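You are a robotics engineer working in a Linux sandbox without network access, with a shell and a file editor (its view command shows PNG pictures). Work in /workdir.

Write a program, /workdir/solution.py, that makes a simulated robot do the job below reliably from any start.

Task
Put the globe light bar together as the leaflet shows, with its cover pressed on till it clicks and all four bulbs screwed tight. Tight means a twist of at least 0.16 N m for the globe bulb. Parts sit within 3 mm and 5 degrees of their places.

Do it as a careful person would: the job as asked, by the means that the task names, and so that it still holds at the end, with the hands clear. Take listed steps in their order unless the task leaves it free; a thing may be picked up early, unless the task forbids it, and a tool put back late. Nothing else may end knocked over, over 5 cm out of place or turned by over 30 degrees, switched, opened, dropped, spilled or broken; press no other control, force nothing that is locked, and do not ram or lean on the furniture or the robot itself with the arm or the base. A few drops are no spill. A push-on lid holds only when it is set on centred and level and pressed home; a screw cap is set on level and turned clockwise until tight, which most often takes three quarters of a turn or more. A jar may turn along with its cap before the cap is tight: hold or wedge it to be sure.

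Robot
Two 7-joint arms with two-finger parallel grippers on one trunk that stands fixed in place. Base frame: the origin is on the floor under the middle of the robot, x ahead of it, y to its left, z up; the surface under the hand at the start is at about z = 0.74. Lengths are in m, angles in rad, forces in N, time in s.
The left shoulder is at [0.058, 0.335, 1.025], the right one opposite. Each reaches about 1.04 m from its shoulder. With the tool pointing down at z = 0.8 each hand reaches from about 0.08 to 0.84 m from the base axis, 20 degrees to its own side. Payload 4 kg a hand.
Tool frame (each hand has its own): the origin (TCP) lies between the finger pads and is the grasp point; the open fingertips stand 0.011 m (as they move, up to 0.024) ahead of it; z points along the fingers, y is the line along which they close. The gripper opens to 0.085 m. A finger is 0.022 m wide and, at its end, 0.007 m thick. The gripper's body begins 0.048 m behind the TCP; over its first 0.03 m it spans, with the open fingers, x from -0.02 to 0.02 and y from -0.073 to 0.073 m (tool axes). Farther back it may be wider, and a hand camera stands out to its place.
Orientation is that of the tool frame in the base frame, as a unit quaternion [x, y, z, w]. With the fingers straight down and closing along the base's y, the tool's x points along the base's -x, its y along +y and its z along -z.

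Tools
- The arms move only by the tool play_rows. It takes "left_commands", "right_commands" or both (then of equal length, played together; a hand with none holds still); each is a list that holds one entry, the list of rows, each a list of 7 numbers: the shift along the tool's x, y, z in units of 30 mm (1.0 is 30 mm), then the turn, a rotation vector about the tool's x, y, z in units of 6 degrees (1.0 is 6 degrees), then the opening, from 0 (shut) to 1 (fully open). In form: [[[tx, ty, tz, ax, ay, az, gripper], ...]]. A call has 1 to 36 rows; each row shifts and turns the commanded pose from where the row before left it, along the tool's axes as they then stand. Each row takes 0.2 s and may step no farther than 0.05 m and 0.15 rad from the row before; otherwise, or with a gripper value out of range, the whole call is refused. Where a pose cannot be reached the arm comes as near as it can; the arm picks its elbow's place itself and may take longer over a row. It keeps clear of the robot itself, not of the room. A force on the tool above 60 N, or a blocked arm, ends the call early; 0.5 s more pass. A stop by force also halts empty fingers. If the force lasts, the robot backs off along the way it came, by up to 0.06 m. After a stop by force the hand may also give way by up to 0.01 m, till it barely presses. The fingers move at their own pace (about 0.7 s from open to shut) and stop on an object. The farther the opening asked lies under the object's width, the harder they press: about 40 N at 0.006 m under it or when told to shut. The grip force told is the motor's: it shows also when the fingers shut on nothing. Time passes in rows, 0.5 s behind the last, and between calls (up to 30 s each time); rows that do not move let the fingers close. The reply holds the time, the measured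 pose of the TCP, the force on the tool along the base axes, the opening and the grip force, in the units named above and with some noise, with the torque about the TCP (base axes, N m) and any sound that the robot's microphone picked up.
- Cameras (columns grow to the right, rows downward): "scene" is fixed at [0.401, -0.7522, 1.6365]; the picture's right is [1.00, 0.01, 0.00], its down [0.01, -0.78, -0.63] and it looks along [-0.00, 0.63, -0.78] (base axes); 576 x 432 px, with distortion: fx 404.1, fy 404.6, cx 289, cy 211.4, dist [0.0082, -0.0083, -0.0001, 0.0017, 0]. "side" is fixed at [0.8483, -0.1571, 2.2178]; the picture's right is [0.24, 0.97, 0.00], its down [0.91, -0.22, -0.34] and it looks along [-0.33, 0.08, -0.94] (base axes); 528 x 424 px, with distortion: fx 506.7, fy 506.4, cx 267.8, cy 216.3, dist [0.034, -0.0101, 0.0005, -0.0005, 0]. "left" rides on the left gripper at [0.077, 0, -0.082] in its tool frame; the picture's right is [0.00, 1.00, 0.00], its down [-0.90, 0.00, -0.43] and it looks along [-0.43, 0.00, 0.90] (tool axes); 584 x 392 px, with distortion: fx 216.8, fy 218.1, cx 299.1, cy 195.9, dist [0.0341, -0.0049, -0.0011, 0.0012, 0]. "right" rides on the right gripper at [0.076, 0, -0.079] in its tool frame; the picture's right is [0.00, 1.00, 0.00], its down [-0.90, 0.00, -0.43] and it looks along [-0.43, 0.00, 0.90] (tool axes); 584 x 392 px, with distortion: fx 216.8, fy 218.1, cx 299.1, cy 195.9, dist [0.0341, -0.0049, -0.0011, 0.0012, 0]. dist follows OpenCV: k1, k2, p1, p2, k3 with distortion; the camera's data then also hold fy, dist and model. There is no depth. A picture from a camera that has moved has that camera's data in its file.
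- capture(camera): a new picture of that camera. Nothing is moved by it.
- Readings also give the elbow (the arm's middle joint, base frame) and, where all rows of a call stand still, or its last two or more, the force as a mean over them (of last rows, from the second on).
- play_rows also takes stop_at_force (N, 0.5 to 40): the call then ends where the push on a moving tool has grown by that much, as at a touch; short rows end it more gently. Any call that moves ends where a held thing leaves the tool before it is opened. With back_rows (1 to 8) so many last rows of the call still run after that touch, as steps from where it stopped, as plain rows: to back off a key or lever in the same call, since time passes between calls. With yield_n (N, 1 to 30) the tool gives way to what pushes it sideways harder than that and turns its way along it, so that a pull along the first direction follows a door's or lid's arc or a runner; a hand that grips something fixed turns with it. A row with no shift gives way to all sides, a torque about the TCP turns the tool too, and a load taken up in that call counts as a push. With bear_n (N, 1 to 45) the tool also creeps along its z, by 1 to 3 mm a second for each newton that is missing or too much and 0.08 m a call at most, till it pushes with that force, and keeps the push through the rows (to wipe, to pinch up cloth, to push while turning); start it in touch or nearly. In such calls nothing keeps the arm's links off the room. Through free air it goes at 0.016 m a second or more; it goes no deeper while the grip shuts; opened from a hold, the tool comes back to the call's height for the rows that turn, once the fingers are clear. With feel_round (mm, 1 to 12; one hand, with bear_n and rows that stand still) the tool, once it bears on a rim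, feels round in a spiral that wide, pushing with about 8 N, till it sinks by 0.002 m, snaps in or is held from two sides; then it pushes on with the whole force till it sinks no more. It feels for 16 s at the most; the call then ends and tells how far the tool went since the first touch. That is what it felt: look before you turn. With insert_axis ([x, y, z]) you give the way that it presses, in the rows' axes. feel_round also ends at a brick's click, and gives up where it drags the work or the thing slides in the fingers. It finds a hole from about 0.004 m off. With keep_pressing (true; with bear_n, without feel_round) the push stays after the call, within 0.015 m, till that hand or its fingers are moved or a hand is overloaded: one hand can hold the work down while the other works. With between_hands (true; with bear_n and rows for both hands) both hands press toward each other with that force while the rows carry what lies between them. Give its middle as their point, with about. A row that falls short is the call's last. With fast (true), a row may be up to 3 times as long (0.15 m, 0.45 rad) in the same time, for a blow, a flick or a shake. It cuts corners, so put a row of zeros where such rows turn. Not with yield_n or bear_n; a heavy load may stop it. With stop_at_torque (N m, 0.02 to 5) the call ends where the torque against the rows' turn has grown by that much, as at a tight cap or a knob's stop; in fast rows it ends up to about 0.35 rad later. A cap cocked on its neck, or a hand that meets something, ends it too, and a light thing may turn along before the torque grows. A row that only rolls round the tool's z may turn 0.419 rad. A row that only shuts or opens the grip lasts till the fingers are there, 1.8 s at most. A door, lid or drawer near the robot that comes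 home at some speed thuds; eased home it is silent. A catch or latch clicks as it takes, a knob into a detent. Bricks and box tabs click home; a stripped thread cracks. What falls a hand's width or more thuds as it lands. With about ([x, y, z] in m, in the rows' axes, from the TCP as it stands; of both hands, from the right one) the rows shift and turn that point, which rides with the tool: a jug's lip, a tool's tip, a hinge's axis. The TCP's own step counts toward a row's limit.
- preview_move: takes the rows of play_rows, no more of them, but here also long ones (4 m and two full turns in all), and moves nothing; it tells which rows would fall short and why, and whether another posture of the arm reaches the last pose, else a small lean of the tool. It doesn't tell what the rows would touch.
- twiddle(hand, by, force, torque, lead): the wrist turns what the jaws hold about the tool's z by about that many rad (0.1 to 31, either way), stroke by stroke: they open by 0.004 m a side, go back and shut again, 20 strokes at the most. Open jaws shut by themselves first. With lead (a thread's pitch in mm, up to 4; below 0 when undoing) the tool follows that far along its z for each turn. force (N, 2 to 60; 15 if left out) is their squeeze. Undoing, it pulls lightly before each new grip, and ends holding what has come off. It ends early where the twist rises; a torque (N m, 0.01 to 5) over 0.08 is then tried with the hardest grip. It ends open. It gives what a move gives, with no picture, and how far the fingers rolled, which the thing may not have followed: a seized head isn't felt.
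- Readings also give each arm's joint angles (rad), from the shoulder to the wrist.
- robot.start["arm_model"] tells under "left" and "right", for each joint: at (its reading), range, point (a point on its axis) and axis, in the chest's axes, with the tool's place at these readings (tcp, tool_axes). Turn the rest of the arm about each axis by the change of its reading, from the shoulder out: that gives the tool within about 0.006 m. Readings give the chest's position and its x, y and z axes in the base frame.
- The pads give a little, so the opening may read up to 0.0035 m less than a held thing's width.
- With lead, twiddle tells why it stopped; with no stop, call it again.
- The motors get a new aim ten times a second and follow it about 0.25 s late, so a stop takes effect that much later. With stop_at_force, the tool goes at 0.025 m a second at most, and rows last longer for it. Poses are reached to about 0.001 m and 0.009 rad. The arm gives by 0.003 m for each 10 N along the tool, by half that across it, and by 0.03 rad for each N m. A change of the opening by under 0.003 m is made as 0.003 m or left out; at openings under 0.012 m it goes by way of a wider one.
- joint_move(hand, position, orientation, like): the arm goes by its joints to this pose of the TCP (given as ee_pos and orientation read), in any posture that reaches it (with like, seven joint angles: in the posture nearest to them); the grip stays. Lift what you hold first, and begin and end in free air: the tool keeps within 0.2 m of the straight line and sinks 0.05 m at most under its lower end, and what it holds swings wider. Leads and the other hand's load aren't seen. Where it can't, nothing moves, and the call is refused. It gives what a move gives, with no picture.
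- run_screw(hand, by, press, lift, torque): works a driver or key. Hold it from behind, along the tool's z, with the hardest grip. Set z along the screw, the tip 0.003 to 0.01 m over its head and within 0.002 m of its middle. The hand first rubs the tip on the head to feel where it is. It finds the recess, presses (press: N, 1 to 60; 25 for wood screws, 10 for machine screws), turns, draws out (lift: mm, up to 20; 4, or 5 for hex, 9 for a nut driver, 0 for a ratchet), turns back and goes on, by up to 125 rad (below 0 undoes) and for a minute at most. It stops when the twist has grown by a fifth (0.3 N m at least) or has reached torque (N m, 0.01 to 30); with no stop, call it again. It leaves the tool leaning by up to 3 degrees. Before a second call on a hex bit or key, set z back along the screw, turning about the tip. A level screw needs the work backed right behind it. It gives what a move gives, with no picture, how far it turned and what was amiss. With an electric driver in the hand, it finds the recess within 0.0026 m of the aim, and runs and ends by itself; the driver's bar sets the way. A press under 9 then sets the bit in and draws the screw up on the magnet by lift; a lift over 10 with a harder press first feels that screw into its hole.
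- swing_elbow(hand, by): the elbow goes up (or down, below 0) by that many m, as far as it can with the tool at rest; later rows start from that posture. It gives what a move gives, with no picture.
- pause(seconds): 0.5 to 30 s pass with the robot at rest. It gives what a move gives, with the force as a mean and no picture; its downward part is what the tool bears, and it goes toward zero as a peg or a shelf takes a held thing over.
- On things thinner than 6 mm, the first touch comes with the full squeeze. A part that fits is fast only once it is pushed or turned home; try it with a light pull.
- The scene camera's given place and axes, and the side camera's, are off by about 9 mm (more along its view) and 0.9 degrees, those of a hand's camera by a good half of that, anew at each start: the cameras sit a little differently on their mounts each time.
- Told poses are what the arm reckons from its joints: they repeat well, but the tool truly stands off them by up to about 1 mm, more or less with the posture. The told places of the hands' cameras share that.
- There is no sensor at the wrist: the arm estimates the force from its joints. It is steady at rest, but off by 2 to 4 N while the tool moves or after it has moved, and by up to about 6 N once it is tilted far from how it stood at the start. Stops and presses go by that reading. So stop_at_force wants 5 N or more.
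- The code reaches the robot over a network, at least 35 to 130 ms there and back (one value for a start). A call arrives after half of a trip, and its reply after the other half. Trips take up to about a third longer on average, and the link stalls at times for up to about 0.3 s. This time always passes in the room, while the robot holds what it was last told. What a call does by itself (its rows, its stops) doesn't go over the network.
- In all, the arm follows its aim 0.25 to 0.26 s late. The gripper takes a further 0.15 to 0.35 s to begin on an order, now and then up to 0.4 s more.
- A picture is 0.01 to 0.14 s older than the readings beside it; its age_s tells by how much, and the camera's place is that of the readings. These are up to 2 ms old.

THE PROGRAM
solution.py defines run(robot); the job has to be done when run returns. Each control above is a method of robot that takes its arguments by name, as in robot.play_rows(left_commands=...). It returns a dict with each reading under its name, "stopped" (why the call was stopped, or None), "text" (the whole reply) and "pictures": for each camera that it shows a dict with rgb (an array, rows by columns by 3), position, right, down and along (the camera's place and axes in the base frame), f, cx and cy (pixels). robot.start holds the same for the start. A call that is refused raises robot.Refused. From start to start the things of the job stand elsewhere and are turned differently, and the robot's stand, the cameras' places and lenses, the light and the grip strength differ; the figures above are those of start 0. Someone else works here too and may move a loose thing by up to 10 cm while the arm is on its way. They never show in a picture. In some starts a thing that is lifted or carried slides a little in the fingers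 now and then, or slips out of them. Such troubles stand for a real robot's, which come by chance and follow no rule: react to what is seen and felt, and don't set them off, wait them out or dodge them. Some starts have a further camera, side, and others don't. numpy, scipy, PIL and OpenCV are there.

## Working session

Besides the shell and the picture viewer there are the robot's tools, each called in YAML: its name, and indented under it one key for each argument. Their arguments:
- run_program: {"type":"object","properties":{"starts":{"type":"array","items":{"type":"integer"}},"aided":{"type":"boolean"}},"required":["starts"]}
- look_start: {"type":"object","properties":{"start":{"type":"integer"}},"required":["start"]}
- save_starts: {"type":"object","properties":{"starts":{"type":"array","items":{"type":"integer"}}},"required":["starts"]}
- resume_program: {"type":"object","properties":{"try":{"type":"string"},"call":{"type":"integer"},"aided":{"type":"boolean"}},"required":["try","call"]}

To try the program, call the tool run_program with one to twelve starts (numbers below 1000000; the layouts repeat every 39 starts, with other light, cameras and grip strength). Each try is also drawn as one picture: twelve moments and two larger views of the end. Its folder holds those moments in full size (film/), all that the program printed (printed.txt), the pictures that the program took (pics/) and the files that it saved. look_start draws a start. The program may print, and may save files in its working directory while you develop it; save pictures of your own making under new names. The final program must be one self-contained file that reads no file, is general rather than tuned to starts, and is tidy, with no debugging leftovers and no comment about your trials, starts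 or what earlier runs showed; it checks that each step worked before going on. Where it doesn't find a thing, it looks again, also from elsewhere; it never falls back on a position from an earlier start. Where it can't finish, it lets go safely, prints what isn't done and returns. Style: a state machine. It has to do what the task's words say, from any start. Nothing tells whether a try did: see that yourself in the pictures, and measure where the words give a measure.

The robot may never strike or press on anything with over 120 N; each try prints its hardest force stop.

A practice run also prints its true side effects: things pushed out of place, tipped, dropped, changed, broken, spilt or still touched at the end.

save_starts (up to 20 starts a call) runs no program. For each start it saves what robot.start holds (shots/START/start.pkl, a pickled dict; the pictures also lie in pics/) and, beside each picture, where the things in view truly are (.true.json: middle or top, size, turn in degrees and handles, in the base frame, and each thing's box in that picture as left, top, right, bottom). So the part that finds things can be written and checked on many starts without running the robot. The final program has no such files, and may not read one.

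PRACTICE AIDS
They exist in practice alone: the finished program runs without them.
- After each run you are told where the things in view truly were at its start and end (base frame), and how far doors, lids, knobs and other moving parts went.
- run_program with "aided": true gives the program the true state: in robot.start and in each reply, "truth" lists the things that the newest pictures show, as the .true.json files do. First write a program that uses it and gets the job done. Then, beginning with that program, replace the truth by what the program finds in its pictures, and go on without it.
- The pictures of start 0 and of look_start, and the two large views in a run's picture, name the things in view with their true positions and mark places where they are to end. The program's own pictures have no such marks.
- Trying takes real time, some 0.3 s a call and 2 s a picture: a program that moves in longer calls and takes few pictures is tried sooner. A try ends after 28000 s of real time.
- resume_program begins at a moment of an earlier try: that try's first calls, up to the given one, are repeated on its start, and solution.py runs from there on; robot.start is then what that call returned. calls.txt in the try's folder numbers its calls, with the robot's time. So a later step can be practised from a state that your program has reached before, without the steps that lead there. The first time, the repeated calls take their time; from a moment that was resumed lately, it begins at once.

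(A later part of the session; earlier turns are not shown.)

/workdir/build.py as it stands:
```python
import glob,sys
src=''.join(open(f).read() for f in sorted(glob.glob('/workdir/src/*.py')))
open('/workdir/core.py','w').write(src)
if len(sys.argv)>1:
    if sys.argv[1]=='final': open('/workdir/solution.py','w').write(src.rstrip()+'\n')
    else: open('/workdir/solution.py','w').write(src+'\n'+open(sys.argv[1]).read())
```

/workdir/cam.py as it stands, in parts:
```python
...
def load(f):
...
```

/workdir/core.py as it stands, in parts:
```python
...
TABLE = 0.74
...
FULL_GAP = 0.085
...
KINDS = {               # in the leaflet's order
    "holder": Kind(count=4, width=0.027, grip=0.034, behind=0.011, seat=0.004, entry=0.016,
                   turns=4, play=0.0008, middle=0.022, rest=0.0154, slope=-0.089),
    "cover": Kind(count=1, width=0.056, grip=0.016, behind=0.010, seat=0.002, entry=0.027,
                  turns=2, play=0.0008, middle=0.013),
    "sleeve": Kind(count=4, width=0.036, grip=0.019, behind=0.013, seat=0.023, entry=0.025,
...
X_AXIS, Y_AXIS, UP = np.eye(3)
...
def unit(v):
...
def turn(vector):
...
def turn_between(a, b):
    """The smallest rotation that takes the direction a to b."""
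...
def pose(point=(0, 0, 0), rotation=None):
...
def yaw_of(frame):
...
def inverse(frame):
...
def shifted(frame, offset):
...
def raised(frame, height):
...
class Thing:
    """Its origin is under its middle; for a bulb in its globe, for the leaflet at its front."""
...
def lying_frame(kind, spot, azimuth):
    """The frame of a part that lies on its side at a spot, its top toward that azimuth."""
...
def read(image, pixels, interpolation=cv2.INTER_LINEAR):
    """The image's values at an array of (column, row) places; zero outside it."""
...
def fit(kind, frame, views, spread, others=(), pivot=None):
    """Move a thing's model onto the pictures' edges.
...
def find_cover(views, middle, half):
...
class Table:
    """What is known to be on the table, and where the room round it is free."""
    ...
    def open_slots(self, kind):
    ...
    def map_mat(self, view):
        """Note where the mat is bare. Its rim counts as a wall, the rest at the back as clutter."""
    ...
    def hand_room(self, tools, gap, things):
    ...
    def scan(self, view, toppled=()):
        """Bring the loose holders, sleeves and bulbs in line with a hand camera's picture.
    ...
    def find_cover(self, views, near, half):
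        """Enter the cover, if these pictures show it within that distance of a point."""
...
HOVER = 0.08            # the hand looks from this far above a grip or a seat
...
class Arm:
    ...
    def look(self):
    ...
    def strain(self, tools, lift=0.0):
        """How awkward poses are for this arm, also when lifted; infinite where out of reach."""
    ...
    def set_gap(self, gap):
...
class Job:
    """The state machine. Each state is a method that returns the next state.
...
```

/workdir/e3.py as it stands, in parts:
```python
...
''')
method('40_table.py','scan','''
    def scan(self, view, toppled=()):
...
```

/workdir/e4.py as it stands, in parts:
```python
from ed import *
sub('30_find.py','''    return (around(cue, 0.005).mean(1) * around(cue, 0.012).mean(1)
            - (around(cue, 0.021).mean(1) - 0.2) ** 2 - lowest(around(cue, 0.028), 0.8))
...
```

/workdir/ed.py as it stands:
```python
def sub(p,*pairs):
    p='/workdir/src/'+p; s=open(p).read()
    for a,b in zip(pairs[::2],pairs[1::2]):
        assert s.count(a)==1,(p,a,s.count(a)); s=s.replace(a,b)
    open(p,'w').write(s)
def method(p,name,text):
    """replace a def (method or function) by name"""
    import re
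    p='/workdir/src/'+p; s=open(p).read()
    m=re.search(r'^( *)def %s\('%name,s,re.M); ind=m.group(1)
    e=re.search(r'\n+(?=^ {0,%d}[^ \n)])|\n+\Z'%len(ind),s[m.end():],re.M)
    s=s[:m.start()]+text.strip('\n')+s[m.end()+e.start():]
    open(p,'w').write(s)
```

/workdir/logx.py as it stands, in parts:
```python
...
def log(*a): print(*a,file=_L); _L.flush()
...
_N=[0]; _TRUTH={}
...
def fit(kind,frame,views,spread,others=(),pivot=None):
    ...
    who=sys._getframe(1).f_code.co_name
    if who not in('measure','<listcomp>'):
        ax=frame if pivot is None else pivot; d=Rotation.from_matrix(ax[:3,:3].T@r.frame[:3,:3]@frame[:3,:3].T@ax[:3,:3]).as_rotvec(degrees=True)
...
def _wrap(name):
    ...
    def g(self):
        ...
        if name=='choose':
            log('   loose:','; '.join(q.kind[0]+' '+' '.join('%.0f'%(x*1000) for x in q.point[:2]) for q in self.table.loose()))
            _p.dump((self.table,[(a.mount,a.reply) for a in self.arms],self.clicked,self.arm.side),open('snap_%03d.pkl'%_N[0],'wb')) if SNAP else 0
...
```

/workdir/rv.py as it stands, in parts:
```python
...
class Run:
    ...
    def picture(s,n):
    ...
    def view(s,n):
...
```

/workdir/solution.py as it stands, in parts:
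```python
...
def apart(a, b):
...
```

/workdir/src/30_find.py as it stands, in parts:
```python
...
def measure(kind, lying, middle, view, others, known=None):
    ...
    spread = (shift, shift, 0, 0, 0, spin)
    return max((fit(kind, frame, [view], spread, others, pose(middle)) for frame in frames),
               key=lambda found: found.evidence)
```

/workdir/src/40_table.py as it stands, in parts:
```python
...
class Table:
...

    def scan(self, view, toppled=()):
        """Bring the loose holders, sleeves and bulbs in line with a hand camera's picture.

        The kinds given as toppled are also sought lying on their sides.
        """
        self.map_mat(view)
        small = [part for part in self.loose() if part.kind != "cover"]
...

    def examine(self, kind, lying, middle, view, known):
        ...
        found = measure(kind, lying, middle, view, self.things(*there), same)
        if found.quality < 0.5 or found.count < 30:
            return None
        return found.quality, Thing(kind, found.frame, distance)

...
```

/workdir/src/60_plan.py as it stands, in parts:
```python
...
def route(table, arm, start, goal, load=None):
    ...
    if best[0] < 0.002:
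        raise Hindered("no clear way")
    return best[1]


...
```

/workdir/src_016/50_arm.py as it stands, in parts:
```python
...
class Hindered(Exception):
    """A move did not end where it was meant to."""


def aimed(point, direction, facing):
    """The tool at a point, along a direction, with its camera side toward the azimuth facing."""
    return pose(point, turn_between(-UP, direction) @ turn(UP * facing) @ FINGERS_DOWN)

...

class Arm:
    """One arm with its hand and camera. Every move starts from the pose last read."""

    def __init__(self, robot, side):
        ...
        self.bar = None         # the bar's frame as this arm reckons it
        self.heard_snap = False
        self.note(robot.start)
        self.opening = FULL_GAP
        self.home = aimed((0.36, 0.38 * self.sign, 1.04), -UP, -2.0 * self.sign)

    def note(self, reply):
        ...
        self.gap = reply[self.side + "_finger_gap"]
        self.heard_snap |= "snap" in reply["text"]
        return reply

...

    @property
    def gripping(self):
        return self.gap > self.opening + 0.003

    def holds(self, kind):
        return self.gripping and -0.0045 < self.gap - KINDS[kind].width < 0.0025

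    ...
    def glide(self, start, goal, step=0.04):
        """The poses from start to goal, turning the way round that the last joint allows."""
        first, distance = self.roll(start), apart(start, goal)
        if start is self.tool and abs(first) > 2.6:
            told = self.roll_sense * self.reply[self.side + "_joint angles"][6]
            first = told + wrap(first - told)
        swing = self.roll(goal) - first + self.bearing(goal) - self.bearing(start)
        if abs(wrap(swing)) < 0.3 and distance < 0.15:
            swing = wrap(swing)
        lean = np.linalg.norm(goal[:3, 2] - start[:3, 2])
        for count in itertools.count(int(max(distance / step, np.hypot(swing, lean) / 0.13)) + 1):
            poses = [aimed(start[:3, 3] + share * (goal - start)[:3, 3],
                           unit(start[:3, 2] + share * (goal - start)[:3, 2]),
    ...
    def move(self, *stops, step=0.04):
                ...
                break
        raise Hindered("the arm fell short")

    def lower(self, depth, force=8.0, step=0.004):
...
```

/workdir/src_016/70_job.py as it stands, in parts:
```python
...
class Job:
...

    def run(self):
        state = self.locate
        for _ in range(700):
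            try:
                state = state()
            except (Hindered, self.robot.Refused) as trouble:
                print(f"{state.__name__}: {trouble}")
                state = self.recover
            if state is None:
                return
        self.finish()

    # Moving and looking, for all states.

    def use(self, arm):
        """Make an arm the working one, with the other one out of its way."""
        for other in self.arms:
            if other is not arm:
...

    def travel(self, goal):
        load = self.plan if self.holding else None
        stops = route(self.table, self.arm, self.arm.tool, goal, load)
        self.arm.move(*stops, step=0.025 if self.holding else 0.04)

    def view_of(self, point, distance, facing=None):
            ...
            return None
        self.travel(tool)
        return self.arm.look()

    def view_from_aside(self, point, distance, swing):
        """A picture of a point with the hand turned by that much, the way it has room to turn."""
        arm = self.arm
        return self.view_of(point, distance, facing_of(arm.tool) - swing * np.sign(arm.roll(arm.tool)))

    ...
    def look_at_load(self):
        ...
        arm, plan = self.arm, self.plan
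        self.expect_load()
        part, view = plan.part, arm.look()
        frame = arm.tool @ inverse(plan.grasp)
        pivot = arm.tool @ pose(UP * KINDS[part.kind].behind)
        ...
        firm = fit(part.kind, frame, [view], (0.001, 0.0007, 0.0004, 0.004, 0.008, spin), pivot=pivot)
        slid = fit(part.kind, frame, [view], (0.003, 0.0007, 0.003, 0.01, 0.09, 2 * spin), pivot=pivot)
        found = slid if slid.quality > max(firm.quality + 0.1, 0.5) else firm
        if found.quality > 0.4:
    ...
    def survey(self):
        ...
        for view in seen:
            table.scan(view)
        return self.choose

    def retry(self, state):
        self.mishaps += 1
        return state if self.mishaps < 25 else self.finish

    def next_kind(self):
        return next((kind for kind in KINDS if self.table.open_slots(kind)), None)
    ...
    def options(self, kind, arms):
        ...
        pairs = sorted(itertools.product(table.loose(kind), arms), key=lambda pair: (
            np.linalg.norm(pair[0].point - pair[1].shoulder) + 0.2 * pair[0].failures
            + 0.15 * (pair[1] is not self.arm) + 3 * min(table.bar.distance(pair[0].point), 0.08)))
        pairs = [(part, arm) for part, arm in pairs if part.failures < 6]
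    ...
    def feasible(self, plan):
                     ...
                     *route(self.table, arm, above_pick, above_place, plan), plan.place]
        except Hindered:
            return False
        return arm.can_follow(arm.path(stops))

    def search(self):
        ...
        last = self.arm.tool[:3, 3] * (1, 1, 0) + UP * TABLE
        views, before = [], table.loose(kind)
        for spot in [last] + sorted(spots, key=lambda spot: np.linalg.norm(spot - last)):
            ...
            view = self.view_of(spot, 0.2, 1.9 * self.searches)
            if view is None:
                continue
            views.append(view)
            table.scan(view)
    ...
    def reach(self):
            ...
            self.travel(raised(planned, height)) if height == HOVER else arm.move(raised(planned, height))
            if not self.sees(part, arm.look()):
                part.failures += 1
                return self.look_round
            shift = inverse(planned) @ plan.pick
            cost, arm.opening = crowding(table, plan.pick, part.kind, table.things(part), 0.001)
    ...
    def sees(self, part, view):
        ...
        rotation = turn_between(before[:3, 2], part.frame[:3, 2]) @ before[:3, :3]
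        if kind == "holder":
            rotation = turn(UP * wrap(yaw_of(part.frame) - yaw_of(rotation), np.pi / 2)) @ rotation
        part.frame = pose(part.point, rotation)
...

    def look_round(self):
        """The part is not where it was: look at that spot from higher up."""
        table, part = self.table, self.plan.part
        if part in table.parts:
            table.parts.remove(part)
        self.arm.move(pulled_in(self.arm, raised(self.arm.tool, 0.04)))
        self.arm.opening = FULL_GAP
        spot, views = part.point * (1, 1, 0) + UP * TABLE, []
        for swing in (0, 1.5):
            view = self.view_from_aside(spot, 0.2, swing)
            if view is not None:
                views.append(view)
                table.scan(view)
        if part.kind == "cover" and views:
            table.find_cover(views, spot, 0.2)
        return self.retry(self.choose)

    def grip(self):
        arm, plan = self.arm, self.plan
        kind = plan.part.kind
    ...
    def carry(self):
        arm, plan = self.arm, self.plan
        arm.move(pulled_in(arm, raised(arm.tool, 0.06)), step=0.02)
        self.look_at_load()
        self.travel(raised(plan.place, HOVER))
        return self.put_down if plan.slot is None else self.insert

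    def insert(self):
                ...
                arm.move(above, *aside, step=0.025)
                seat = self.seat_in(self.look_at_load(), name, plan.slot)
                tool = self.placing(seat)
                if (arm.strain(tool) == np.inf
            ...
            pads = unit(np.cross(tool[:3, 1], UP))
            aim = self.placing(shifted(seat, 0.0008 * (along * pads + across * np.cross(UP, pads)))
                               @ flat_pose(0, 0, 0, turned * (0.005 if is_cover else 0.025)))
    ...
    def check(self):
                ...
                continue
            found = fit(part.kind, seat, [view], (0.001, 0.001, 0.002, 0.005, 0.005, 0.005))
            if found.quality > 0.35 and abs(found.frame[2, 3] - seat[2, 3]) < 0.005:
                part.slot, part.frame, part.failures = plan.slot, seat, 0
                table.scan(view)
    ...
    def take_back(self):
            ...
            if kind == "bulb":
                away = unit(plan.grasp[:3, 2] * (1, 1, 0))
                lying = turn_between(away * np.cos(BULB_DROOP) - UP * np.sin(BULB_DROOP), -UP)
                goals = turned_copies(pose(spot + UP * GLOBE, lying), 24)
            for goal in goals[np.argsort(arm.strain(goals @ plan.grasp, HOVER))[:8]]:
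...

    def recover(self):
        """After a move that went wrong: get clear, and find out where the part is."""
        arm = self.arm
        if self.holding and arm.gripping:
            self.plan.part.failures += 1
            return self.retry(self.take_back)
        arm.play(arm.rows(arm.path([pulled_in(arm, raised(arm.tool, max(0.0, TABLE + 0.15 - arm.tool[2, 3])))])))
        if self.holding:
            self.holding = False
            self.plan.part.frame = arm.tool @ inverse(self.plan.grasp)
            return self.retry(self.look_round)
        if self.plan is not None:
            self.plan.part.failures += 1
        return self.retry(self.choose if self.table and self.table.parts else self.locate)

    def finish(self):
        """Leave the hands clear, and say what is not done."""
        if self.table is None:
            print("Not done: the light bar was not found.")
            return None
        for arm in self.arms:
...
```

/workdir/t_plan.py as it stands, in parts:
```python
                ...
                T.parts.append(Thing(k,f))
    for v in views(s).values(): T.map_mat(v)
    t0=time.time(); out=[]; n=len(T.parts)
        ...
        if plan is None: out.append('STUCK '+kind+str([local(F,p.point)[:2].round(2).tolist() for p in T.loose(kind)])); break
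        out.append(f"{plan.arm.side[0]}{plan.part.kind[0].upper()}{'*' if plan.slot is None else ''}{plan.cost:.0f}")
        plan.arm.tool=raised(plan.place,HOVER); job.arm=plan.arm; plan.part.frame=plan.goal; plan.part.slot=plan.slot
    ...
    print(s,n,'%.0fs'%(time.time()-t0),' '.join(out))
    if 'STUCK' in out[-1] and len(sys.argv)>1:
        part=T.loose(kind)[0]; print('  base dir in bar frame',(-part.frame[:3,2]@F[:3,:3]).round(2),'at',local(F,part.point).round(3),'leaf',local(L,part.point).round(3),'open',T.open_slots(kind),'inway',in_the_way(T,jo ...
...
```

```bash
cd /workdir && python3 - <<'E'
from ed import *
P='50_arm.py'
sub(P,'''        first, distance = self.roll(start), apart(start, goal)
        if start is self.tool and abs(first) > 2.6:
            told = self.roll_sense * self.reply[self.side + "_joint angles"][6]
            first = told + wrap(first - told)
        swing = self.roll(goal) - first + self.bearing(goal) - self.bearing(start)
        if abs(wrap(swing)) < 0.3 and distance < 0.15:
            swing = wrap(swing)
        lean = np.linalg.norm(goal[:3, 2] - start[:3, 2])
        for count in itertools.count(int(max(distance / step, np.hypot(swing, lean) / 0.13)) + 1):
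''','''        first = self.roll(start)
        if abs(first) > 2.6 and alike(start, self.tool):
            told = self.roll_sense * self.joints[6]
            first = told + wrap(first - told)
        swing = self.roll(goal) - first + self.bearing(goal) - self.bearing(start)
        if alike(start, goal):
            swing = wrap(swing)
        rotation = np.hypot(swing, np.linalg.norm(goal[:3, 2] - start[:3, 2]))
        for count in itertools.count(int(max(apart(start, goal) / step, rotation / 0.13)) + 1):
''',
'''class Arm:
''','''def alike(a, b):
    """Whether two tool poses lie about over one another and face the same way."""
    return np.linalg.norm((a - b)[:2, 3]) < 0.12 and abs(wrap(facing_of(a) - facing_of(b))) < 0.3


class Arm:
''',
'''        self.heard_snap |= "snap" in reply["text"]
''','''        self.joints = reply[self.side + "_joint angles"]
        self.heard_snap |= "snap" in reply["text"]
''',
'''        self.heard_snap = False
        self.note''','''        self.heard_snap = False
        self.fell_short = False
        self.note''',
'''    def holds(self, kind):''','''    @property
    def contorted(self):
        """Whether the wrist has flipped over, or the joints could not follow a move."""
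        return self.fell_short or (self.joints[5] < 0 and abs(self.joints[4]) > 1.6)

    def holds(self, kind):''',
'''        raise Hindered("the arm fell short")
''','''        self.fell_short = True
        raise Hindered("the arm fell short")

    def go_home_by_joints(self):
        """Take the home pose in the arm's usual posture. This needs free air all round."""
        like = [*self.joints[:4], 0.0, 1.3, float(self.roll_sense * self.roll(self.home))]
        self.note(self.robot.joint_move(
            hand=self.side, position=self.home[:3, 3].tolist(), like=like,
            orientation=Rotation.from_matrix(self.home[:3, :3]).as_quat().tolist()))
''')
E
grep -n "joint angles\|left_joint" runs/016_start12/calls.txt | head -2; python3 - <<'E'
import pickle
s=pickle.load(open('/workdir/shots/12/start.pkl','rb')); print(type(s['left_joint angles']),s['left_joint angles'], s['left_ee_pos'], s['left_orientation'])
E
cat runs/017_start9/printed.txt | cut -c1-200 | head -30; cat runs/017_start9/solution.py | cut -c1-200 | head -14
```

```text
<class 'list'> [0.545, 0.508, 0.902, 1.491, -0.403, 1.339, -2.752] [0.5277, 0.3382, 1.0057] [0.0, 1.0, 0.0, 0.0]
['stopped', 'text', 'time', 'left_ee_pos', 'left_orientation', 'left_wrist_force', 'left_ft_torque', 'left_finger_gap', 'left_grip_force', 'left_joint angles', 'left_elbow', 'left hand out of reach, a
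time: 929.5
left_ee_pos: [0.3596, 0.3802, 1.0399]
left_orientation: [-0.542, 0.841, 0.0, 0.001]
left_wrist_force: [0.7, -0.6, 1.6]
left_ft_torque: [0.03, -0.07, -0.14]
left_finger_gap: 0.0712
left_grip_force: 0.0
left_joint angles: [-1.346, 0.574, -1.794, 1.847, 0.564, 1.456, 1.436]
left_elbow: [0.097, 0.5511, 1.3809]
right_ee_pos: [0.3595, -0.379, 1.0406]
right_orientation: [0.54, 0.842, -0.001, 0.001]
right_wrist_force: [0.4, -0.3, 0.3]
right_ft_torque: [0.15, 0.11, -0.25]
right_finger_gap: 0.0712
right_grip_force: 0.0
right_joint angles: [-0.513, 0.019, -0.354, 1.862, 0.01, 1.26, 2.154]
right_elbow: [0.0619, -0.338, 1.4461]
chest position: [0.0, 0.0, 1.0249]
chest axes: [[1.0, 0.0, 0.0], [0.0, 1.0, 0.0], [0.0, 0.0, 1.0]]
import numpy as np
from scipy.spatial.transform import Rotation as R
def run(robot):
    s=robot.start; J=s['left_joint angles']; print(list(s), J, s['left_ee_pos'])
    q=(R.from_rotvec([0,0,-2.0])*R.from_matrix(np.diag([1.,-1,-1]))).as_quat()
    for z in (1.04,1.12):
        try:
            r=robot.joint_move(hand='left',position=[0.36,0.38,z],orientation=list(map(float,q)),like=[*J[:4],0,1.3,2.0]); print(r['text']); break
        except robot.Refused as e: print('refused',e)
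```

```bash
cd /workdir && python3 build.py && cat > t_seat.py <<'E'
from rv import *
import collections
Q=collections.defaultdict(list)
for d in sorted(glob.glob('runs/016*')):
    r=Run(d)
    for n in list(r.looks):
        st=r.table(n)[0]
        if n<33 or st not in('check','look_round','search'): continue
        if st!='check' and n%3: continue
        th=r.things(n); t=Table(th[0].frame,th[1].frame); t.parts=th[4:]; v=None
        pl=r.table(n)[2]
        kind=next((k for k in KINDS if t.open_slots(k)),None)
        if kind is None: continue
        for slot in t.open_slots(kind):
            seat=t.seat(kind,slot); v=v or r.view(n)
            if np.linalg.norm(v.eye-seat[:3,3])>.33: continue
            f=fit(kind,seat,[v],(0.001,0.001,0.002,0.005,0.005,0.005))
            if f.count<30: continue
            Q[kind,st=='check' and pl[3]==slot].append(f.quality)
for k in sorted(Q): print(k,len(Q[k]),np.percentile(Q[k],[0,5,25,50,75,95,100]).round(2))
E
time python3 t_seat.py
```

```text
('bulb', False) 55 [0.03 0.04 0.08 0.13 0.2  0.25 0.31]
('bulb', True) 33 [0.58 0.61 0.66 0.7  0.82 0.91 0.92]
('cover', True) 10 [0.67 0.68 0.68 0.69 0.71 0.74 0.77]
('holder', False) 46 [0.07 0.08 0.12 0.16 0.21 0.28 0.44]
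('holder', True) 43 [0.5  0.58 0.65 0.67 0.7  0.77 0.82]
('sleeve', False) 43 [0.06 0.08 0.12 0.14 0.22 0.29 0.43]
('sleeve', True) 39 [0.42 0.44 0.51 0.56 0.59 0.66 0.69]
real	0m10.604s
user	0m12.864s
sys	0m0.721s
```

```bash
cd /workdir && python3 - <<'E'
from ed import *
P='70_job.py'
sub(P,'''(0.003, 0.0007, 0.003, 0.01, 0.09, 2 * spin)''','''(0.004, 0.0007, 0.004, 0.01, 0.06, 2 * spin)''',
'max(firm.quality + 0.1, 0.5)','max(firm.quality + 0.1, 0.4)',
'shifted(seat, 0.0008 * (along','shifted(seat, kind.play * (along',
'''            table.scan(view)
            if kind == "cover":
                table.find_cover(views, table.bar.point, 0.5)
''','''            table.scan(view, missing=kind)
            if kind == "cover":
                table.find_cover(views, table.bar.point, 0.5)
''',
'''            if not self.sees(part, arm.look()):
                part.failures += 1
                return self.look_round
''','''            shaded = part.failures >= 2 and part.kind != "cover"    # it was found here again and again
            if not self.sees(part, arm.look()) and not (shaded and part in table.parts):
                part.failures += 1
                return self.look_round
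''',
'''        if kind == "holder":
            rotation = turn(UP * wrap(yaw_of(part.frame)''','''        if kind == "holder" and not part.toppled:
            rotation = turn(UP * wrap(yaw_of(part.frame)''',
'''                away = unit(plan.grasp[:3, 2] * (1, 1, 0))
                lying = turn_between(away * np.cos(BULB_DROOP) - UP * np.sin(BULB_DROOP), -UP)
''','''                away, slope = unit(plan.grasp[:3, 2] * (1, 1, 0)), KINDS[kind].slope
                lying = turn_between(away * np.cos(slope) - UP * np.sin(slope), -UP)
''')
E
sed -n '/def check/,/def put_down/p' src/70_job.py | head -5
```

```text
    def check(self):
        """See that the part sits where it belongs, if need be from other sides too."""
        plan, table = self.plan, self.table
        part, seat = plan.part, table.seat(plan.part.kind, plan.slot)
        for swing in (None, 1.2, 2.4):
```

```bash
cd /workdir && python3 - <<'E'
from ed import *
P='70_job.py'
method(P,'run','''
    def run(self):
        state = self.locate
        for _ in range(700):
            try:
                state = state()
            except (Hindered, self.robot.Refused) as trouble:
                print(f"{state.__name__}: {trouble}")
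                state = self.retry(self.recover)
            if state is None:
                return
        self.finish()

    def retry(self, state):
        self.mishaps += 1
        return state if self.mishaps < 30 else self.finish
''')
sub(P,'''    def retry(self, state):
        self.mishaps += 1
        return state if self.mishaps < 25 else self.finish

''','')
method(P,'park','''
    def load_of(self, arm):
        return self.plan if self.holding and arm is self.arm else None

    def park(self, arm):
        """Draw an arm back. A contorted one goes without turning its hand, then by its joints."""
        if arm.contorted:
            arm.fell_short = False
            facing = facing_of(arm.tool) + arm.bearing(arm.home) - arm.bearing(arm.tool)
            back = aimed(arm.home[:3, 3], -UP, facing)
            arm.play(arm.rows(arm.path(route(self.table, arm, arm.tool, back, self.load_of(arm)))))
            if apart(arm.tool, arm.home) < 0.15:
                arm.go_home_by_joints()
        if apart(arm.tool, arm.home) > 0.02:
            arm.move(*route(self.table, arm, arm.tool, arm.home, self.load_of(arm)))
''')
method(P,'travel','''
    def travel(self, goal):
        stops = route(self.table, self.arm, self.arm.tool, goal, self.load_of(self.arm))
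        self.arm.move(*stops, step=0.025 if self.holding else 0.04)
''')
sub(P,'''        self.travel(tool)
        return self.arm.look()
''','''        try:
            self.travel(tool)
        except Unreachable:
            self.park(self.arm)
            return None
        return self.arm.look()
''',
'''        self.expect_load()
        part, view = plan.part, arm.look()
''','''        part, view = plan.part, arm.look()
''',
'''        arm.move(pulled_in(arm, raised(arm.tool, 0.06)), step=0.02)
        self.look_at_load()
''','''        arm.move(pulled_in(arm, raised(arm.tool, 0.06)), step=0.02)
        self.expect_load()
        self.look_at_load()
''',
'''                seat = self.seat_in(self.look_at_load(), name, plan.slot)
''','''                self.expect_load()
                seat = self.seat_in(self.look_at_load(), name, plan.slot)
''',
'''        except Hindered:
            return False
''','''        except Unreachable:
            return False
''',
'''        if kind is None:
            return self.finish
''','''        if kind is None:
            return self.finish
        if self.arm.contorted:
            self.park(self.arm)
''',
'''np.linalg.norm(pair[0].point - pair[1].shoulder) + 0.2 * pair[0].failures
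''','''np.linalg.norm(pair[0].point - pair[1].shoulder) + 0.2 * (pair[0].failures + pair[0].toppled)
''',
'''            table.scan(view, missing=kind)
            if kind == "cover":
                table.find_cover(views, table.bar.point, 0.5)
            if any(part not in before for part in table.loose(kind)):
''','''            table.seek(kind, views, table.bar.point, 0.5)
            if any(part.kind == kind and part not in before for part in table.parts):
''',
'''views, before = [], table.loose(kind)''','''views, before = [], list(table.parts)''',
'''            found = fit(part.kind, seat, [view], (0.001, 0.001, 0.002, 0.005, 0.005, 0.005))
            if found.quality > 0.35 and abs(found.frame[2, 3] - seat[2, 3]) < 0.005:
''','''            if table.shows_seated(view, part.kind, plan.slot, 0.35):
''',
'''            if view is None:
                continue
            if table.shows_seated(''','''            if view is not None and table.shows_seated(''')
method(P,'look_round','''
    def look_round(self):
        """The part is not where it was: look at that spot from higher up, and from two sides."""
        table, part = self.table, self.plan.part
        table.parts = [other for other in table.parts if other is not part]
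        before, views = list(table.parts), []
        self.arm.move(pulled_in(self.arm, raised(self.arm.tool, 0.04)))
        self.arm.opening = FULL_GAP
        spot = part.point * (1, 1, 0) + UP * TABLE
        for swing in (0, 1.5):
            view = self.view_from_aside(spot, 0.2, swing)
            if view is not None:
                views.append(view)
                table.seek(part.kind, views, spot, 0.2)
        for found in table.loose(part.kind):
            if found not in before:
                found.failures = part.failures
        return self.retry(self.choose)
''')
method(P,'recover','''
    def recover(self):
        """After a move that went wrong: get clear, and find out where the part is."""
        arm = self.arm
        lost = self.holding and not arm.gripping
        if lost:
            self.holding = False
            self.plan.part.frame = arm.tool @ inverse(self.plan.grasp)
        elif self.plan is not None:
            self.plan.part.failures += 1
        rise = max(0.0, TABLE + 0.15 - arm.tool[2, 3])
        arm.play(arm.rows(arm.path([pulled_in(arm, raised(arm.tool, rise))], 0.025)))
        if lost:
            return self.look_round
        if self.table is not None and arm.contorted:
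            self.park(arm)
        if self.holding:
            return self.take_back
        return self.choose if self.table and self.table.parts else self.locate
''')
sub('50_arm.py','''    """A move did not end where it was meant to."""
''','''    """A move did not end where it was meant to."""


class Unreachable(Hindered):
    """The arm has no way to a pose."""
''','raise Hindered("the arm fell short")','raise Unreachable("the arm fell short")')
sub('60_plan.py','raise Hindered("no clear way")','raise Unreachable("no clear way")')
P='40_table.py'
sub(P,'''    def scan(self, view, toppled=()):
        """Bring the loose holders, sleeves and bulbs in line with a hand camera's picture.

        The kinds given as toppled are also sought lying on their sides.
        """
''','''    def shows_seated(self, view, kind, slot, quality):
        """Whether a picture shows a part in that slot, with at least that quality."""
        seat = self.seat(kind, slot)
        found = fit(kind, seat, [view], (0.001, 0.001, 0.002, 0.005, 0.005, 0.005))
        return found.quality > quality and found.count > 30 and abs(found.frame[2, 3] - seat[2, 3]) < 0.005

    def seek(self, kind, views, near, half):
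        """Scan the newest of some pictures for a missing part, which may have fallen over or into a slot."""
        view = views[-1]
        self.scan(view, [kind] if kind in ("holder", "sleeve") else [])
        if kind == "cover":
            self.find_cover(views, near, half)
        for slot in self.open_slots(kind):
            seat = self.seat(kind, slot)
            if np.linalg.norm(seat[:3, 3] - view.eye) < 0.36 and self.shows_seated(view, kind, slot, 0.52):
                self.parts.append(Thing(kind, seat, slot=slot))

    def scan(self, view, toppled=()):
        """Bring the loose holders, sleeves and bulbs in line with a hand camera's picture.

        The kinds given as toppled are also sought lying on their sides.
        """
''',
'''        if found.quality < 0.5 or found.count < 30:
            return None
''','''        toppled = lying and kind != "bulb"
        if found.quality < (0.65 if toppled and kind == "holder" else 0.5) or found.count < 30 - 8 * toppled:
            return None
''')
sub('30_find.py','''    return max((fit(kind, frame, [view], spread, others, pose(middle)) for frame in frames),
               key=lambda found: found.evidence)
''','''    best = max((fit(kind, frame, [view], spread, others, pose(middle)) for frame in frames),
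               key=lambda found: found.evidence)
    return fit(kind, best.frame, [view], spread, others, pose(middle)) if lying else best
''')
E
python3 build.py && time python3 t_top.py
```

```text
016_start4 2.3s 133 d0.28 ['0.4 az-65']; 135 d0.27 ['0.9 az-66']; 137 d0.30 ['0.7 az-65']; 139 d0.31 ['0.6 az-65']; 141 d0.28 ['0.5 az-65']; 143 d0.45 ['1.6 az-65']; 145 d0.47 ['2.5 az-66']; 175 d0.45 ['2.4 az-66']; 177 d0.29 ['0.9 az-65']; 179 d0.49 []; 181 d0.35 ['5.7 az-65']; 183 d0.33 []; 185 d0.33 ['0.5 az-65']; 187 d0.27 ['0.6 az-65']; 219 d0.47 ['1.9 az-65']; 221 d0.42 ['1.4 az-66']; 223 d0.31 ['0.8 az-65']; 229 d0.34 ['1.0 az-65']; 231 d0.34 ['0.6 az-65']; 234 d0.31 ['0.9 az-65', '131.6 az-174']; 237 d0.49 ['1.1 az-65']; 240 d0.46 ['2.4 az-64']; 242 d0.42 ['1.6 az-65']; 272 d0.27 ['0.8 az-65']; 274 d0.44 ['2.1 az-63']; 276 d0.35 ['0.9 az-66']; 280 d0.28 ['0.5 az-65']; 282 d0.30 ['0.6 az-64']; 288 d0.45 ['1.1 az-65']; 293 d0.66 []; 306 d0.73 []; 317 d0.45 ['5.9 az18']; 319 d0.47 ['2.1 az-65']; 321 d0.31 ['1.0 az-65']; 323 d0.45 ['2.5 az-65']; 325 d0.30 ['0.5 az-65']
016_start11 0.6s 238 d0.28 ['0.2 az-142']; 240 d0.29 ['0.3 az-142']; 243 d0.29 ['2.9 az-151']; 245 d0.25 ['2.6 az-145']; 247 d0.34 ['1.4 az132']; 277 d0.40 ['1.9 az-139']; 284 d0.29 ['2.4 az-143']; 288 d0.44 []; 290 d0.45 []; 296 d0.31 ['2.1 az-143']; 298 d0.33 []; 300 d0.27 ['3.3 az-147']; 324 d0.38 ['2.1 az-150']; 326 d0.32 ['3.7 az-149']; 330 d0.26 ['2.8 az-145']; 336 d0.45 []; 338 d0.44 []; 343 d0.26 ['2.0 az-144']; 347 d0.27 ['2.8 az-148']; 354 d0.54 []; 373 d0.25 ['3.1 az-144']; 375 d0.35 []; 377 d0.31 ['1.7 az-150']; 379 d0.51 []; 389 d0.27 ['2.0 az-148']; 395 d0.36 ['2.7 az-152']; 418 d0.41 ['2.1 az-142']; 420 d0.29 ['2.9 az-141']; 422 d0.38 ['1.6 az134']; 424 d0.26 ['1.9 az-145']
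real	3m29.293s
user	3m50.160s
sys	0m5.349s
```

```bash
cd /workdir && python3 - <<'E'
import pickle
s=open('logx.py').read()
no=[pickle.load(open(f'shots/{k}/start.pkl','rb'))['left_ee_pos'] for k in (3,4,11,12,13,15)]
s=s.replace("if who not in('measure','<listcomp>'):","if who not in('measure','<listcomp>','<genexpr>','measure_bulb'):")
s=s.replace("log('   loose:','; '.join(q.kind[0]+' '","log('   loose:','; '.join(q.kind[0]+'~'*int(q.toppled)+' '")
open('logx.py','w').write(s)
inj='''
_NO=%r
_carry=Job.carry; _CNT={}
def carry(self):
    p=self.plan; k=p.part.kind; e=list(self.robot.start['left_ee_pos']); _CNT[k]=_CNT.get(k,0)+1
    rng=np.random.default_rng(int(abs(e[0]*1e4+e[1]*1e7)))
    when={'holder':rng.integers(1,5),'sleeve':rng.integers(1,5),'bulb':rng.integers(1,5),'cover':rng.integers(1,3)}
    if e not in _NO and _CNT[k]==when[k]:
        a=self.arm; log('== inject #%%d'%%_N[0]); h=rng.uniform(.04,.07,4)[list(KINDS).index(k)]
        g=pulled_in(a,raised(a.tool,h))
        if k in('holder','sleeve'):
            c=[g@pose(rotation=turn(v)) for v in rng.permutation(np.array([(.6,0,0),(-.6,0,0),(0,.6,0),(0,-.6,0)]))]
            g=next((t for t in c if a.strain(t)<9 and self.table.hand_room([t],a.gap,self.table.things(p.part))>.01),g)
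        a.move(pulled_in(a,raised(a.tool,h)),g,step=.02); a.set_gap(a.gap+.012); raise Hindered('injected drop')
    return _carry(self)
carry.__name__='carry'; Job.carry=carry
'''%no
open('logi.py','w').write(s.replace("def run(robot):",inj+"def run(robot):"))
E
python3 build.py logi.py; python3 t_plan.py 0 3 5 8 2>&1 | cut -c1-200
```

```text
0 13 2s rB*2 rH2 rH2 rH2 lH2 lC1 lS1 lS1 rS1 lS1 lB10 rB3 rB4 lB*1 lB4
3 13 4s rH1 rH1 rH2 rH3 rC1 rS1 rS1 rS4 rS4 rB6 rB5 rB*6 rB3 rB*2 rB4
5 13 2s lB*2 lB*2 lH2 lH2 lH3 lH8 lC2 lS1 lS2 lS2 lS4 rB7 lB4 lB4 rB*3 rB4
8 13 1s rB*2 rH2 rH3 lH2 lH2 lC2 lS1 lS1 lS2 rS1 rB3 lB4 lB4 rB*4 rB3
```

```bash
cd /workdir && sed -e "s/    for v in views(s).values(): T.map_mat(v)/    for k in ('holder','sleeve'):\n        for p in T.loose(k)[:2]:\n            for _ in range(20):\n                f=lying_frame(k,p.point+rng.normal(size=3)*.02,rng.uniform(0,6.3))\n                if clearance(apply(f,part_skin(k)),T.things(p)).min()>.002: p.frame=f; break\n    for v in views(s).values(): T.map_mat(v)/" -e "s/{plan.part.kind\[0\].upper()}/{plan.part.kind[0].upper()}{'~'*int(plan.part.toppled)}/" -e "s/ and len(sys.argv)>1:/ and 0:/" t_plan.py > t_plan2.py && time python3 t_plan2.py 2>&1 | cut -c1-170
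```

```text
0 13 2s rB*2 rH2 rH2 lH~*2 lH~*2 lH~*2 lH~*2 lH~*1 lH~*1 lH~*1 lH~*1 lH~*2 lH~*1 lH~*2 lH~*9 lH-0 lH~*0 lH~*1 lH~*2 STUCK holder[[-0.45, -0.02]]
1 13 1s rH1 rH2 lH~*2 lH~*2 lH~*3 lH~*3 lH~*1 lH~*7 lH-0 lH~*1 lH~*2 lH~*2 lH~*0 lH~*1 lH~*1 STUCK holder[[-0.35, -0.02]]
2 13 1s rB*2 rH2 rH2 lH~*2 lH~*7 lH1 lH~*3 lH~*2 lH~*-0 lH~*2 lH~*4 lH~*1 lH~*0 lH~*3 STUCK holder[[-0.45, -0.08]]
3 13 6s rH1 rH3 rH~*7 rH1 rH~*2 rH~*2 rH~*3 rH~*0 rH~*1 rH~*4 rH~*2 rH~*-0 rH~*2 STUCK holder[[0.4, -0.06]]
4 13 1s rS*2 rH1 rH2 lH~*10 lH1 lH~*7 lH1 lC2 rS1 rS1 rS~5 rS~*1 rS~*1 rS~*1 lS~*-0 lS~*1 rS~*-1 rS~*1 lS~*-1 rS~*1 STUCK sleeve[[-0.25, -0.11]]
5 13 2s lB*2 lB*2 lH1 lH8 lH~*7 lH3 lH~*2 lH~*6 lH2 lC2 lS1 lS~5 lS4 lS~*1 rS~6 rB7 lB4 lB4 rB*3 rB4
6 13 2s rH1 rH1 lH~*2 lH~*3 lH~*3 lH~*11 lH0 lH~*2 lH~*0 lH~*3 lH~*9 lH-0 lC1 lS1 rS1 lS~6 lS~*2 lS~*2 lS~*0 lS~*0 lS~*1 lS~7 lB8 lB5 lB4 rB9
7 13 2s rS*2 lB*3 lH5 rH4 lH~*6 lH1 STUCK holder[[-0.36, 0.15]]
8 13 1s rB*2 rH2 rH3 lH~*3 lH~*3 lH~*3 lH~*3 lH~*2 lH~*1 lH~*-0 lH~*5 lH-0 lH~*2 lH~*4 lH~*1 lH~*0 lH~*3 STUCK holder[[-0.23, -0.12]]
9 13 1s rH1 rH2 lH~*2 lH~*2 lH~*3 lH~*2 lH~*2 lH~*6 lH-0 lH~*-0 lH~*2 lH~*4 lH~*1 lH~*0 lH~*3 STUCK holder[[-0.44, -0.02]]
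10 13 1s rH2 rH2 lH~*2 lH~*7 lH0 STUCK holder[[-0.22, 0.25]]
11 13 1s rB*2 rH1 rH2 lH~*2 lH~*3 lH~*2 lH~*-0 lH~*2 lH~*4 lH~*2 lH~*-0 lH~*3 STUCK holder[[-0.31, -0.1], [-0.1, 0.07]]
12 13 1s rH2 rH2 lH~*3 lH~*3 lH~*2 lH~*-0 lH~*2 lH~*4 lH~*1 lH~*0 lH~*3 STUCK holder[[-0.31, -0.14], [-0.26, -0.08]]
13 13 2s rH2 rH2 lH~*2 lH~*3 lH~*2 lH~*8 lH1 lH~*1 lH~*7 lH-0 lC1 rS1 rS1 lS~5 lS~*2 lS~*2 lS~*1 lS~*-1 lS~*2 lS~*3 lS~*0 lS~*-1 lS~*2 STUCK sleeve[[-0.36, -0.03]]
14 13 0s rH2 rH2 lH~*8 lH1 STUCK holder[[0.01, 0.14]]
15 13 2s rH2 rH2 lH~*3 lH~*2 lH~*3 lH~*3 lH~*2 lH~*7 lH-0 lH~*-0 lH~*2 lH~*4 lH~*1 lH~*6 lH-0 lC1 rS1 rS1 rS~5 lS~5 lB4 rB3 rB4 lB*2 lB4
16 13 2s rH2 rH3 lH~*3 lH~*9 lH1 lH~*3 lH~*1 lH~*0 lH~*2 lH~*2 lH~*1 lH~*1 lH~*2 STUCK holder[[-0.39, -0.02]]
17 13 2s lB*2 rH2 rH2 lH~*2 lH~*2 lH~*7 lH1 lH~*3 lH~*1 lH~*0 lH~*3 lH~*3 lH~*0 lH~*1 lH~*4 STUCK holder[[-0.61, -0.04]]
18 13 1s rH2 rH2 lH~*3 lH~*3 lH~*6 lH1 lH~*1 lH~*0 lH~*2 lH~*2 lH~*0 lH~*1 lH~*2 STUCK holder[[-0.51, 0.06]]
19 13 1s rH2 rH2 lH~*8 lH1 lH~*2 lH~*3 lH~*1 lH~*0 lH~*2 lH~*2 lH~*1 lH~*1 lH~*2 STUCK holder[[-0.35, -0.02]]
20 13 2s lS~*7 lB*2 lB*4 lH1 rH2 lH~*2 lH~*3 lH~*2 lH~*-0 lH~*2 lH~*4 lH~*1 lH~*0 lH~*3 STUCK holder[[-0.28, -0.14], [-0.29, 0.19]]
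21 13 1s rH1 rH2 lH~*6 lH1 lH~*7 lH1 lC1 rS1 rS1 lS~*2 lS~8 lS~*2 lS~8 lB3 lB3 rB3 rB3
22 13 1s rH1 rH4 lH~*3 lH~*3 lH~*1 lH~*0 lH~*2 lH~*7 lH-0 STUCK holder[[-0.42, 0.21]]
23 13 2s lB*1 rH2 rH2 lH~*6 lH1 lH~*6 lH~*2 lH~*1 lH~*2 lH~*12 lH-0 lC2 rS1 rS1 lS~6 lS~*1 lS~*2 lS~*1 lS~*-1 lS~*2 lS~*3 lS~*0 lS~*-0 lS~*3 STUCK sleeve[[-0.34, -0.03]]
24 13 1s rB*3 rH1 rH2 lH~*6 lH1 STUCK holder[[0.06, 0.12]]
25 13 1s rH1 rH2 lH~*4 lH~*3 lH~*8 lH1 lH~*2 lH~*-0 lH~*2 lH~*4 lH~*1 lH~*0 lH~*3 STUCK holder[[-0.21, -0.12]]
26 13 1s lB*3 rB*4 rH2 rH2 STUCK holder[[-0.11, 0.04], [-0.19, 0.08]]
27 13 2s lB*3 rH2 rH2 lH~*3 lH~*2 lH~*3 lH~*8 lH0 lH~*8 lH-1 rC2 rS2 rS3 lS~*1 lS~8 lS~*1 lS~*2 lS~*2 lS~*-1 lS~*1 lS~*3 lS~*1 lS~*-1 lS~*2 STUCK sleeve[[-0.19, -0.13]]
28 13 2s rH2 rH2 lH~*3 lH~*2 lH~*2 lH~*1 lH~*3 lH~*1 lH~*1 lH~*1 lH~*1 lH~*2 lH~*4 lH~*0 lH~*3 lH~*1 lH~*0 lH~*1 lH~*1 lH~*4 STUCK holder[[-0.33, -0.04], [-0.51, 0.08]]
29 13 1s rH2 rH2 lH~*7 lH1 STUCK holder[[-0.21, 0.08]]
30 13 2s rH2 rH4 lH~*3 lH~*2 rH~*2 rH~*9 rH0 lH~*1 lH~*1 lH~*2 lH~*7 lH-0 lC1 rS1 rS1 lS~10 lS~*1 lS~*2 lS~*1 lS~*-1 lS~*2 lS~*3 lS~*-0 lS~*0 lS~*3 STUCK sleeve[[-0.4, -0
31 13 6s rH2 rH1 lH~*2 lH~*2 lH~*3 lH~*2 lH~*2 lH~*1 lH~*0 lH~*2 lH~*2 lH~*10 lH-0 lH~*4 lH~*1 lH~*0 lH~*3 STUCK holder[[-0.36, -0.02]]
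32 13 1s lB*3 rH1 rH1 lH~*7 lH1 STUCK holder[[-0.13, 0.18]]
33 13 2s lB*3 rH1 rH2 lH~*2 lH~*9 lH0 lH~*2 lH~*3 lH~*2 lH~*-0 lH~*8 lH-0 lC2 rS1 rS~6 rS3 rS~7 rB8 lB4 lB4 rB*2 rB4
34 13 2s rH2 rH2 lH~*3 lH~*2 lH~*3 lH~*8 lH0 lH~*1 lH~*1 lH~*2 lH~*7 lH-0 lC1 rS1 rS2 lS~7 lS~*4 lS~8 lB3 rB4 rB3 lB*2 lB4
35 13 2s rH1 rH2 lH~*2 lH~*2 lH~*3 lH~*9 lH0 lH~*2 lH~*0 lH~*3 lH~*9 lH-0 lC1 lS1 lS~7 rS1 rS~6 lB4 lB*2 lB3 rB*2 rB4 rB*2 rB4
36 13 3s lB*2 rH2 rH2 lH~*2 lH~*2 lH~*2 lH~*2 lH~*1 lH~*7 lH-1 lH~*1 lH~*1 lH~*2 lH~*6 lH-0 lC1 lS1 rS1 lS~7 lS~*1 lS~*2 lS~*0 lS~*-0 lS~*1 lS~*1 lS~*-0 lS~*1 lS~*1 STUCK
37 13 2s rH2 rH2 lH~*11 lH1 lH~*3 lH~*2 lH~*1 lH~*5 lH-0 lC1 rS1 rS1 lS~*2 lS~*2 lS~*2 lS~6 lS~*1 lS~*-1 lS~*1 lS~*3 lS~*1 lS~*-1 lS~*2 STUCK sleeve[[-0.24, -0.13]]
38 13 2s rH2 rH2 lH~*3 lH~*9 lH0 lH~*8 lH1 lC1 lS2 rS1 rS~10 lS~6 lB8 lB4 rB9 rB9
real	1m10.424s
user	1m10.394s
sys	0m0.178s
```

```bash
cd /workdir && cat > t_plan3.py <<'E'
from t_maps import *
B=pickle.load(open('bars.pkl','rb'))
class R:
    class Refused(Exception): pass
s=9; r=R(); r.start=pickle.load(open(f'shots/{s}/start.pkl','rb')); job=Job(r)
F,K,L=B[s]; T=job.table=Table(F,L)
for v in views(s).values(): T.map_mat(v)
a=job.arms[1]; a.tool=a.home
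for kind in('holder','sleeve'):
  for spot in ((.45,.3),(.6,.44),(.5,.1),(.75,.3)):
    to=np.arctan2(*(a.shoulder[:2]-spot)[::-1]); o=[]
    for d in np.arange(-4,4)*np.pi/4:
        p=Thing(kind,lying_frame(kind,spot,to+d)); G=grasps_of(p); P=p.frame@G
        st=a.strain(P,HOVER); rm=np.array([T.hand_room([x],KINDS[kind].width+WIDE,[]) for x in P])
        ok=(st<99); o.append('%d:%d/%d s%.1f r%.1f'%(np.degrees(d),ok.sum(),len(G),st.min(),1e3*rm[ok].max(initial=-1)))
    print(kind,spot,' | '.join(o))
E
python3 t_plan3.py
```

```text
holder (0.45, 0.3) -180:0/9 sinf r-1000.0 | -135:9/9 s2.5 r5.1 | -90:9/9 s2.1 r5.1 | -45:9/9 s3.8 r5.1 | 0:0/9 sinf r-1000.0 | 45:9/9 s3.8 r5.1 | 90:9/9 s2.3 r5.1 | 135:3/9 s3.8 r-36.2
holder (0.6, 0.44) -180:0/9 sinf r-1000.0 | -135:0/9 sinf r-1000.0 | -90:9/9 s2.1 r-97.9 | -45:9/9 s2.1 r5.1 | 0:3/9 s3.3 r5.1 | 45:9/9 s2.1 r5.1 | 90:9/9 s2.1 r5.1 | 135:0/9 sinf r-1000.0
holder (0.5, 0.1) -180:0/9 sinf r-1000.0 | -135:0/9 sinf r-1000.0 | -90:9/9 s2.1 r5.1 | -45:9/9 s2.1 r5.1 | 0:0/9 sinf r-1000.0 | 45:9/9 s2.1 r5.1 | 90:9/9 s2.1 r5.1 | 135:0/9 sinf r-1000.0
holder (0.75, 0.3) -180:0/9 sinf r-1000.0 | -135:0/9 sinf r-1000.0 | -90:0/9 sinf r-1000.0 | -45:9/9 s2.1 r5.1 | 0:6/9 s2.1 r5.1 | 45:9/9 s2.1 r5.1 | 90:0/9 sinf r-1000.0 | 135:0/9 sinf r-1000.0
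sleeve (0.45, 0.3) -180:0/9 sinf r-1000.0 | -135:9/9 s2.1 r11.3 | -90:9/9 s1.7 r11.3 | -45:9/9 s3.2 r11.3 | 0:0/9 sinf r-1000.0 | 45:9/9 s3.2 r11.3 | 90:9/9 s1.8 r11.3 | 135:3/9 s2.9 r-20.3
sleeve (0.6, 0.44) -180:0/9 sinf r-1000.0 | -135:0/9 sinf r-1000.0 | -90:9/9 s1.7 r-73.5 | -45:9/9 s1.7 r11.3 | 0:6/9 s2.2 r11.3 | 45:9/9 s1.7 r11.3 | 90:9/9 s1.7 r11.3 | 135:0/9 sinf r-1000.0
sleeve (0.5, 0.1) -180:0/9 sinf r-1000.0 | -135:3/9 s2.9 r11.3 | -90:9/9 s1.7 r11.3 | -45:9/9 s1.7 r11.3 | 0:3/9 s3.6 r11.3 | 45:9/9 s1.7 r11.3 | 90:9/9 s1.7 r11.3 | 135:0/9 sinf r-1000.0
sleeve (0.75, 0.3) -180:0/9 sinf r-1000.0 | -135:0/9 sinf r-1000.0 | -90:0/9 sinf r-1000.0 | -45:9/9 s1.7 r11.3 | 0:6/9 s2.1 r11.3 | 45:9/9 s1.7 r11.3 | 90:0/9 sinf r-1000.0 | 135:0/9 sinf r-1000.0
```

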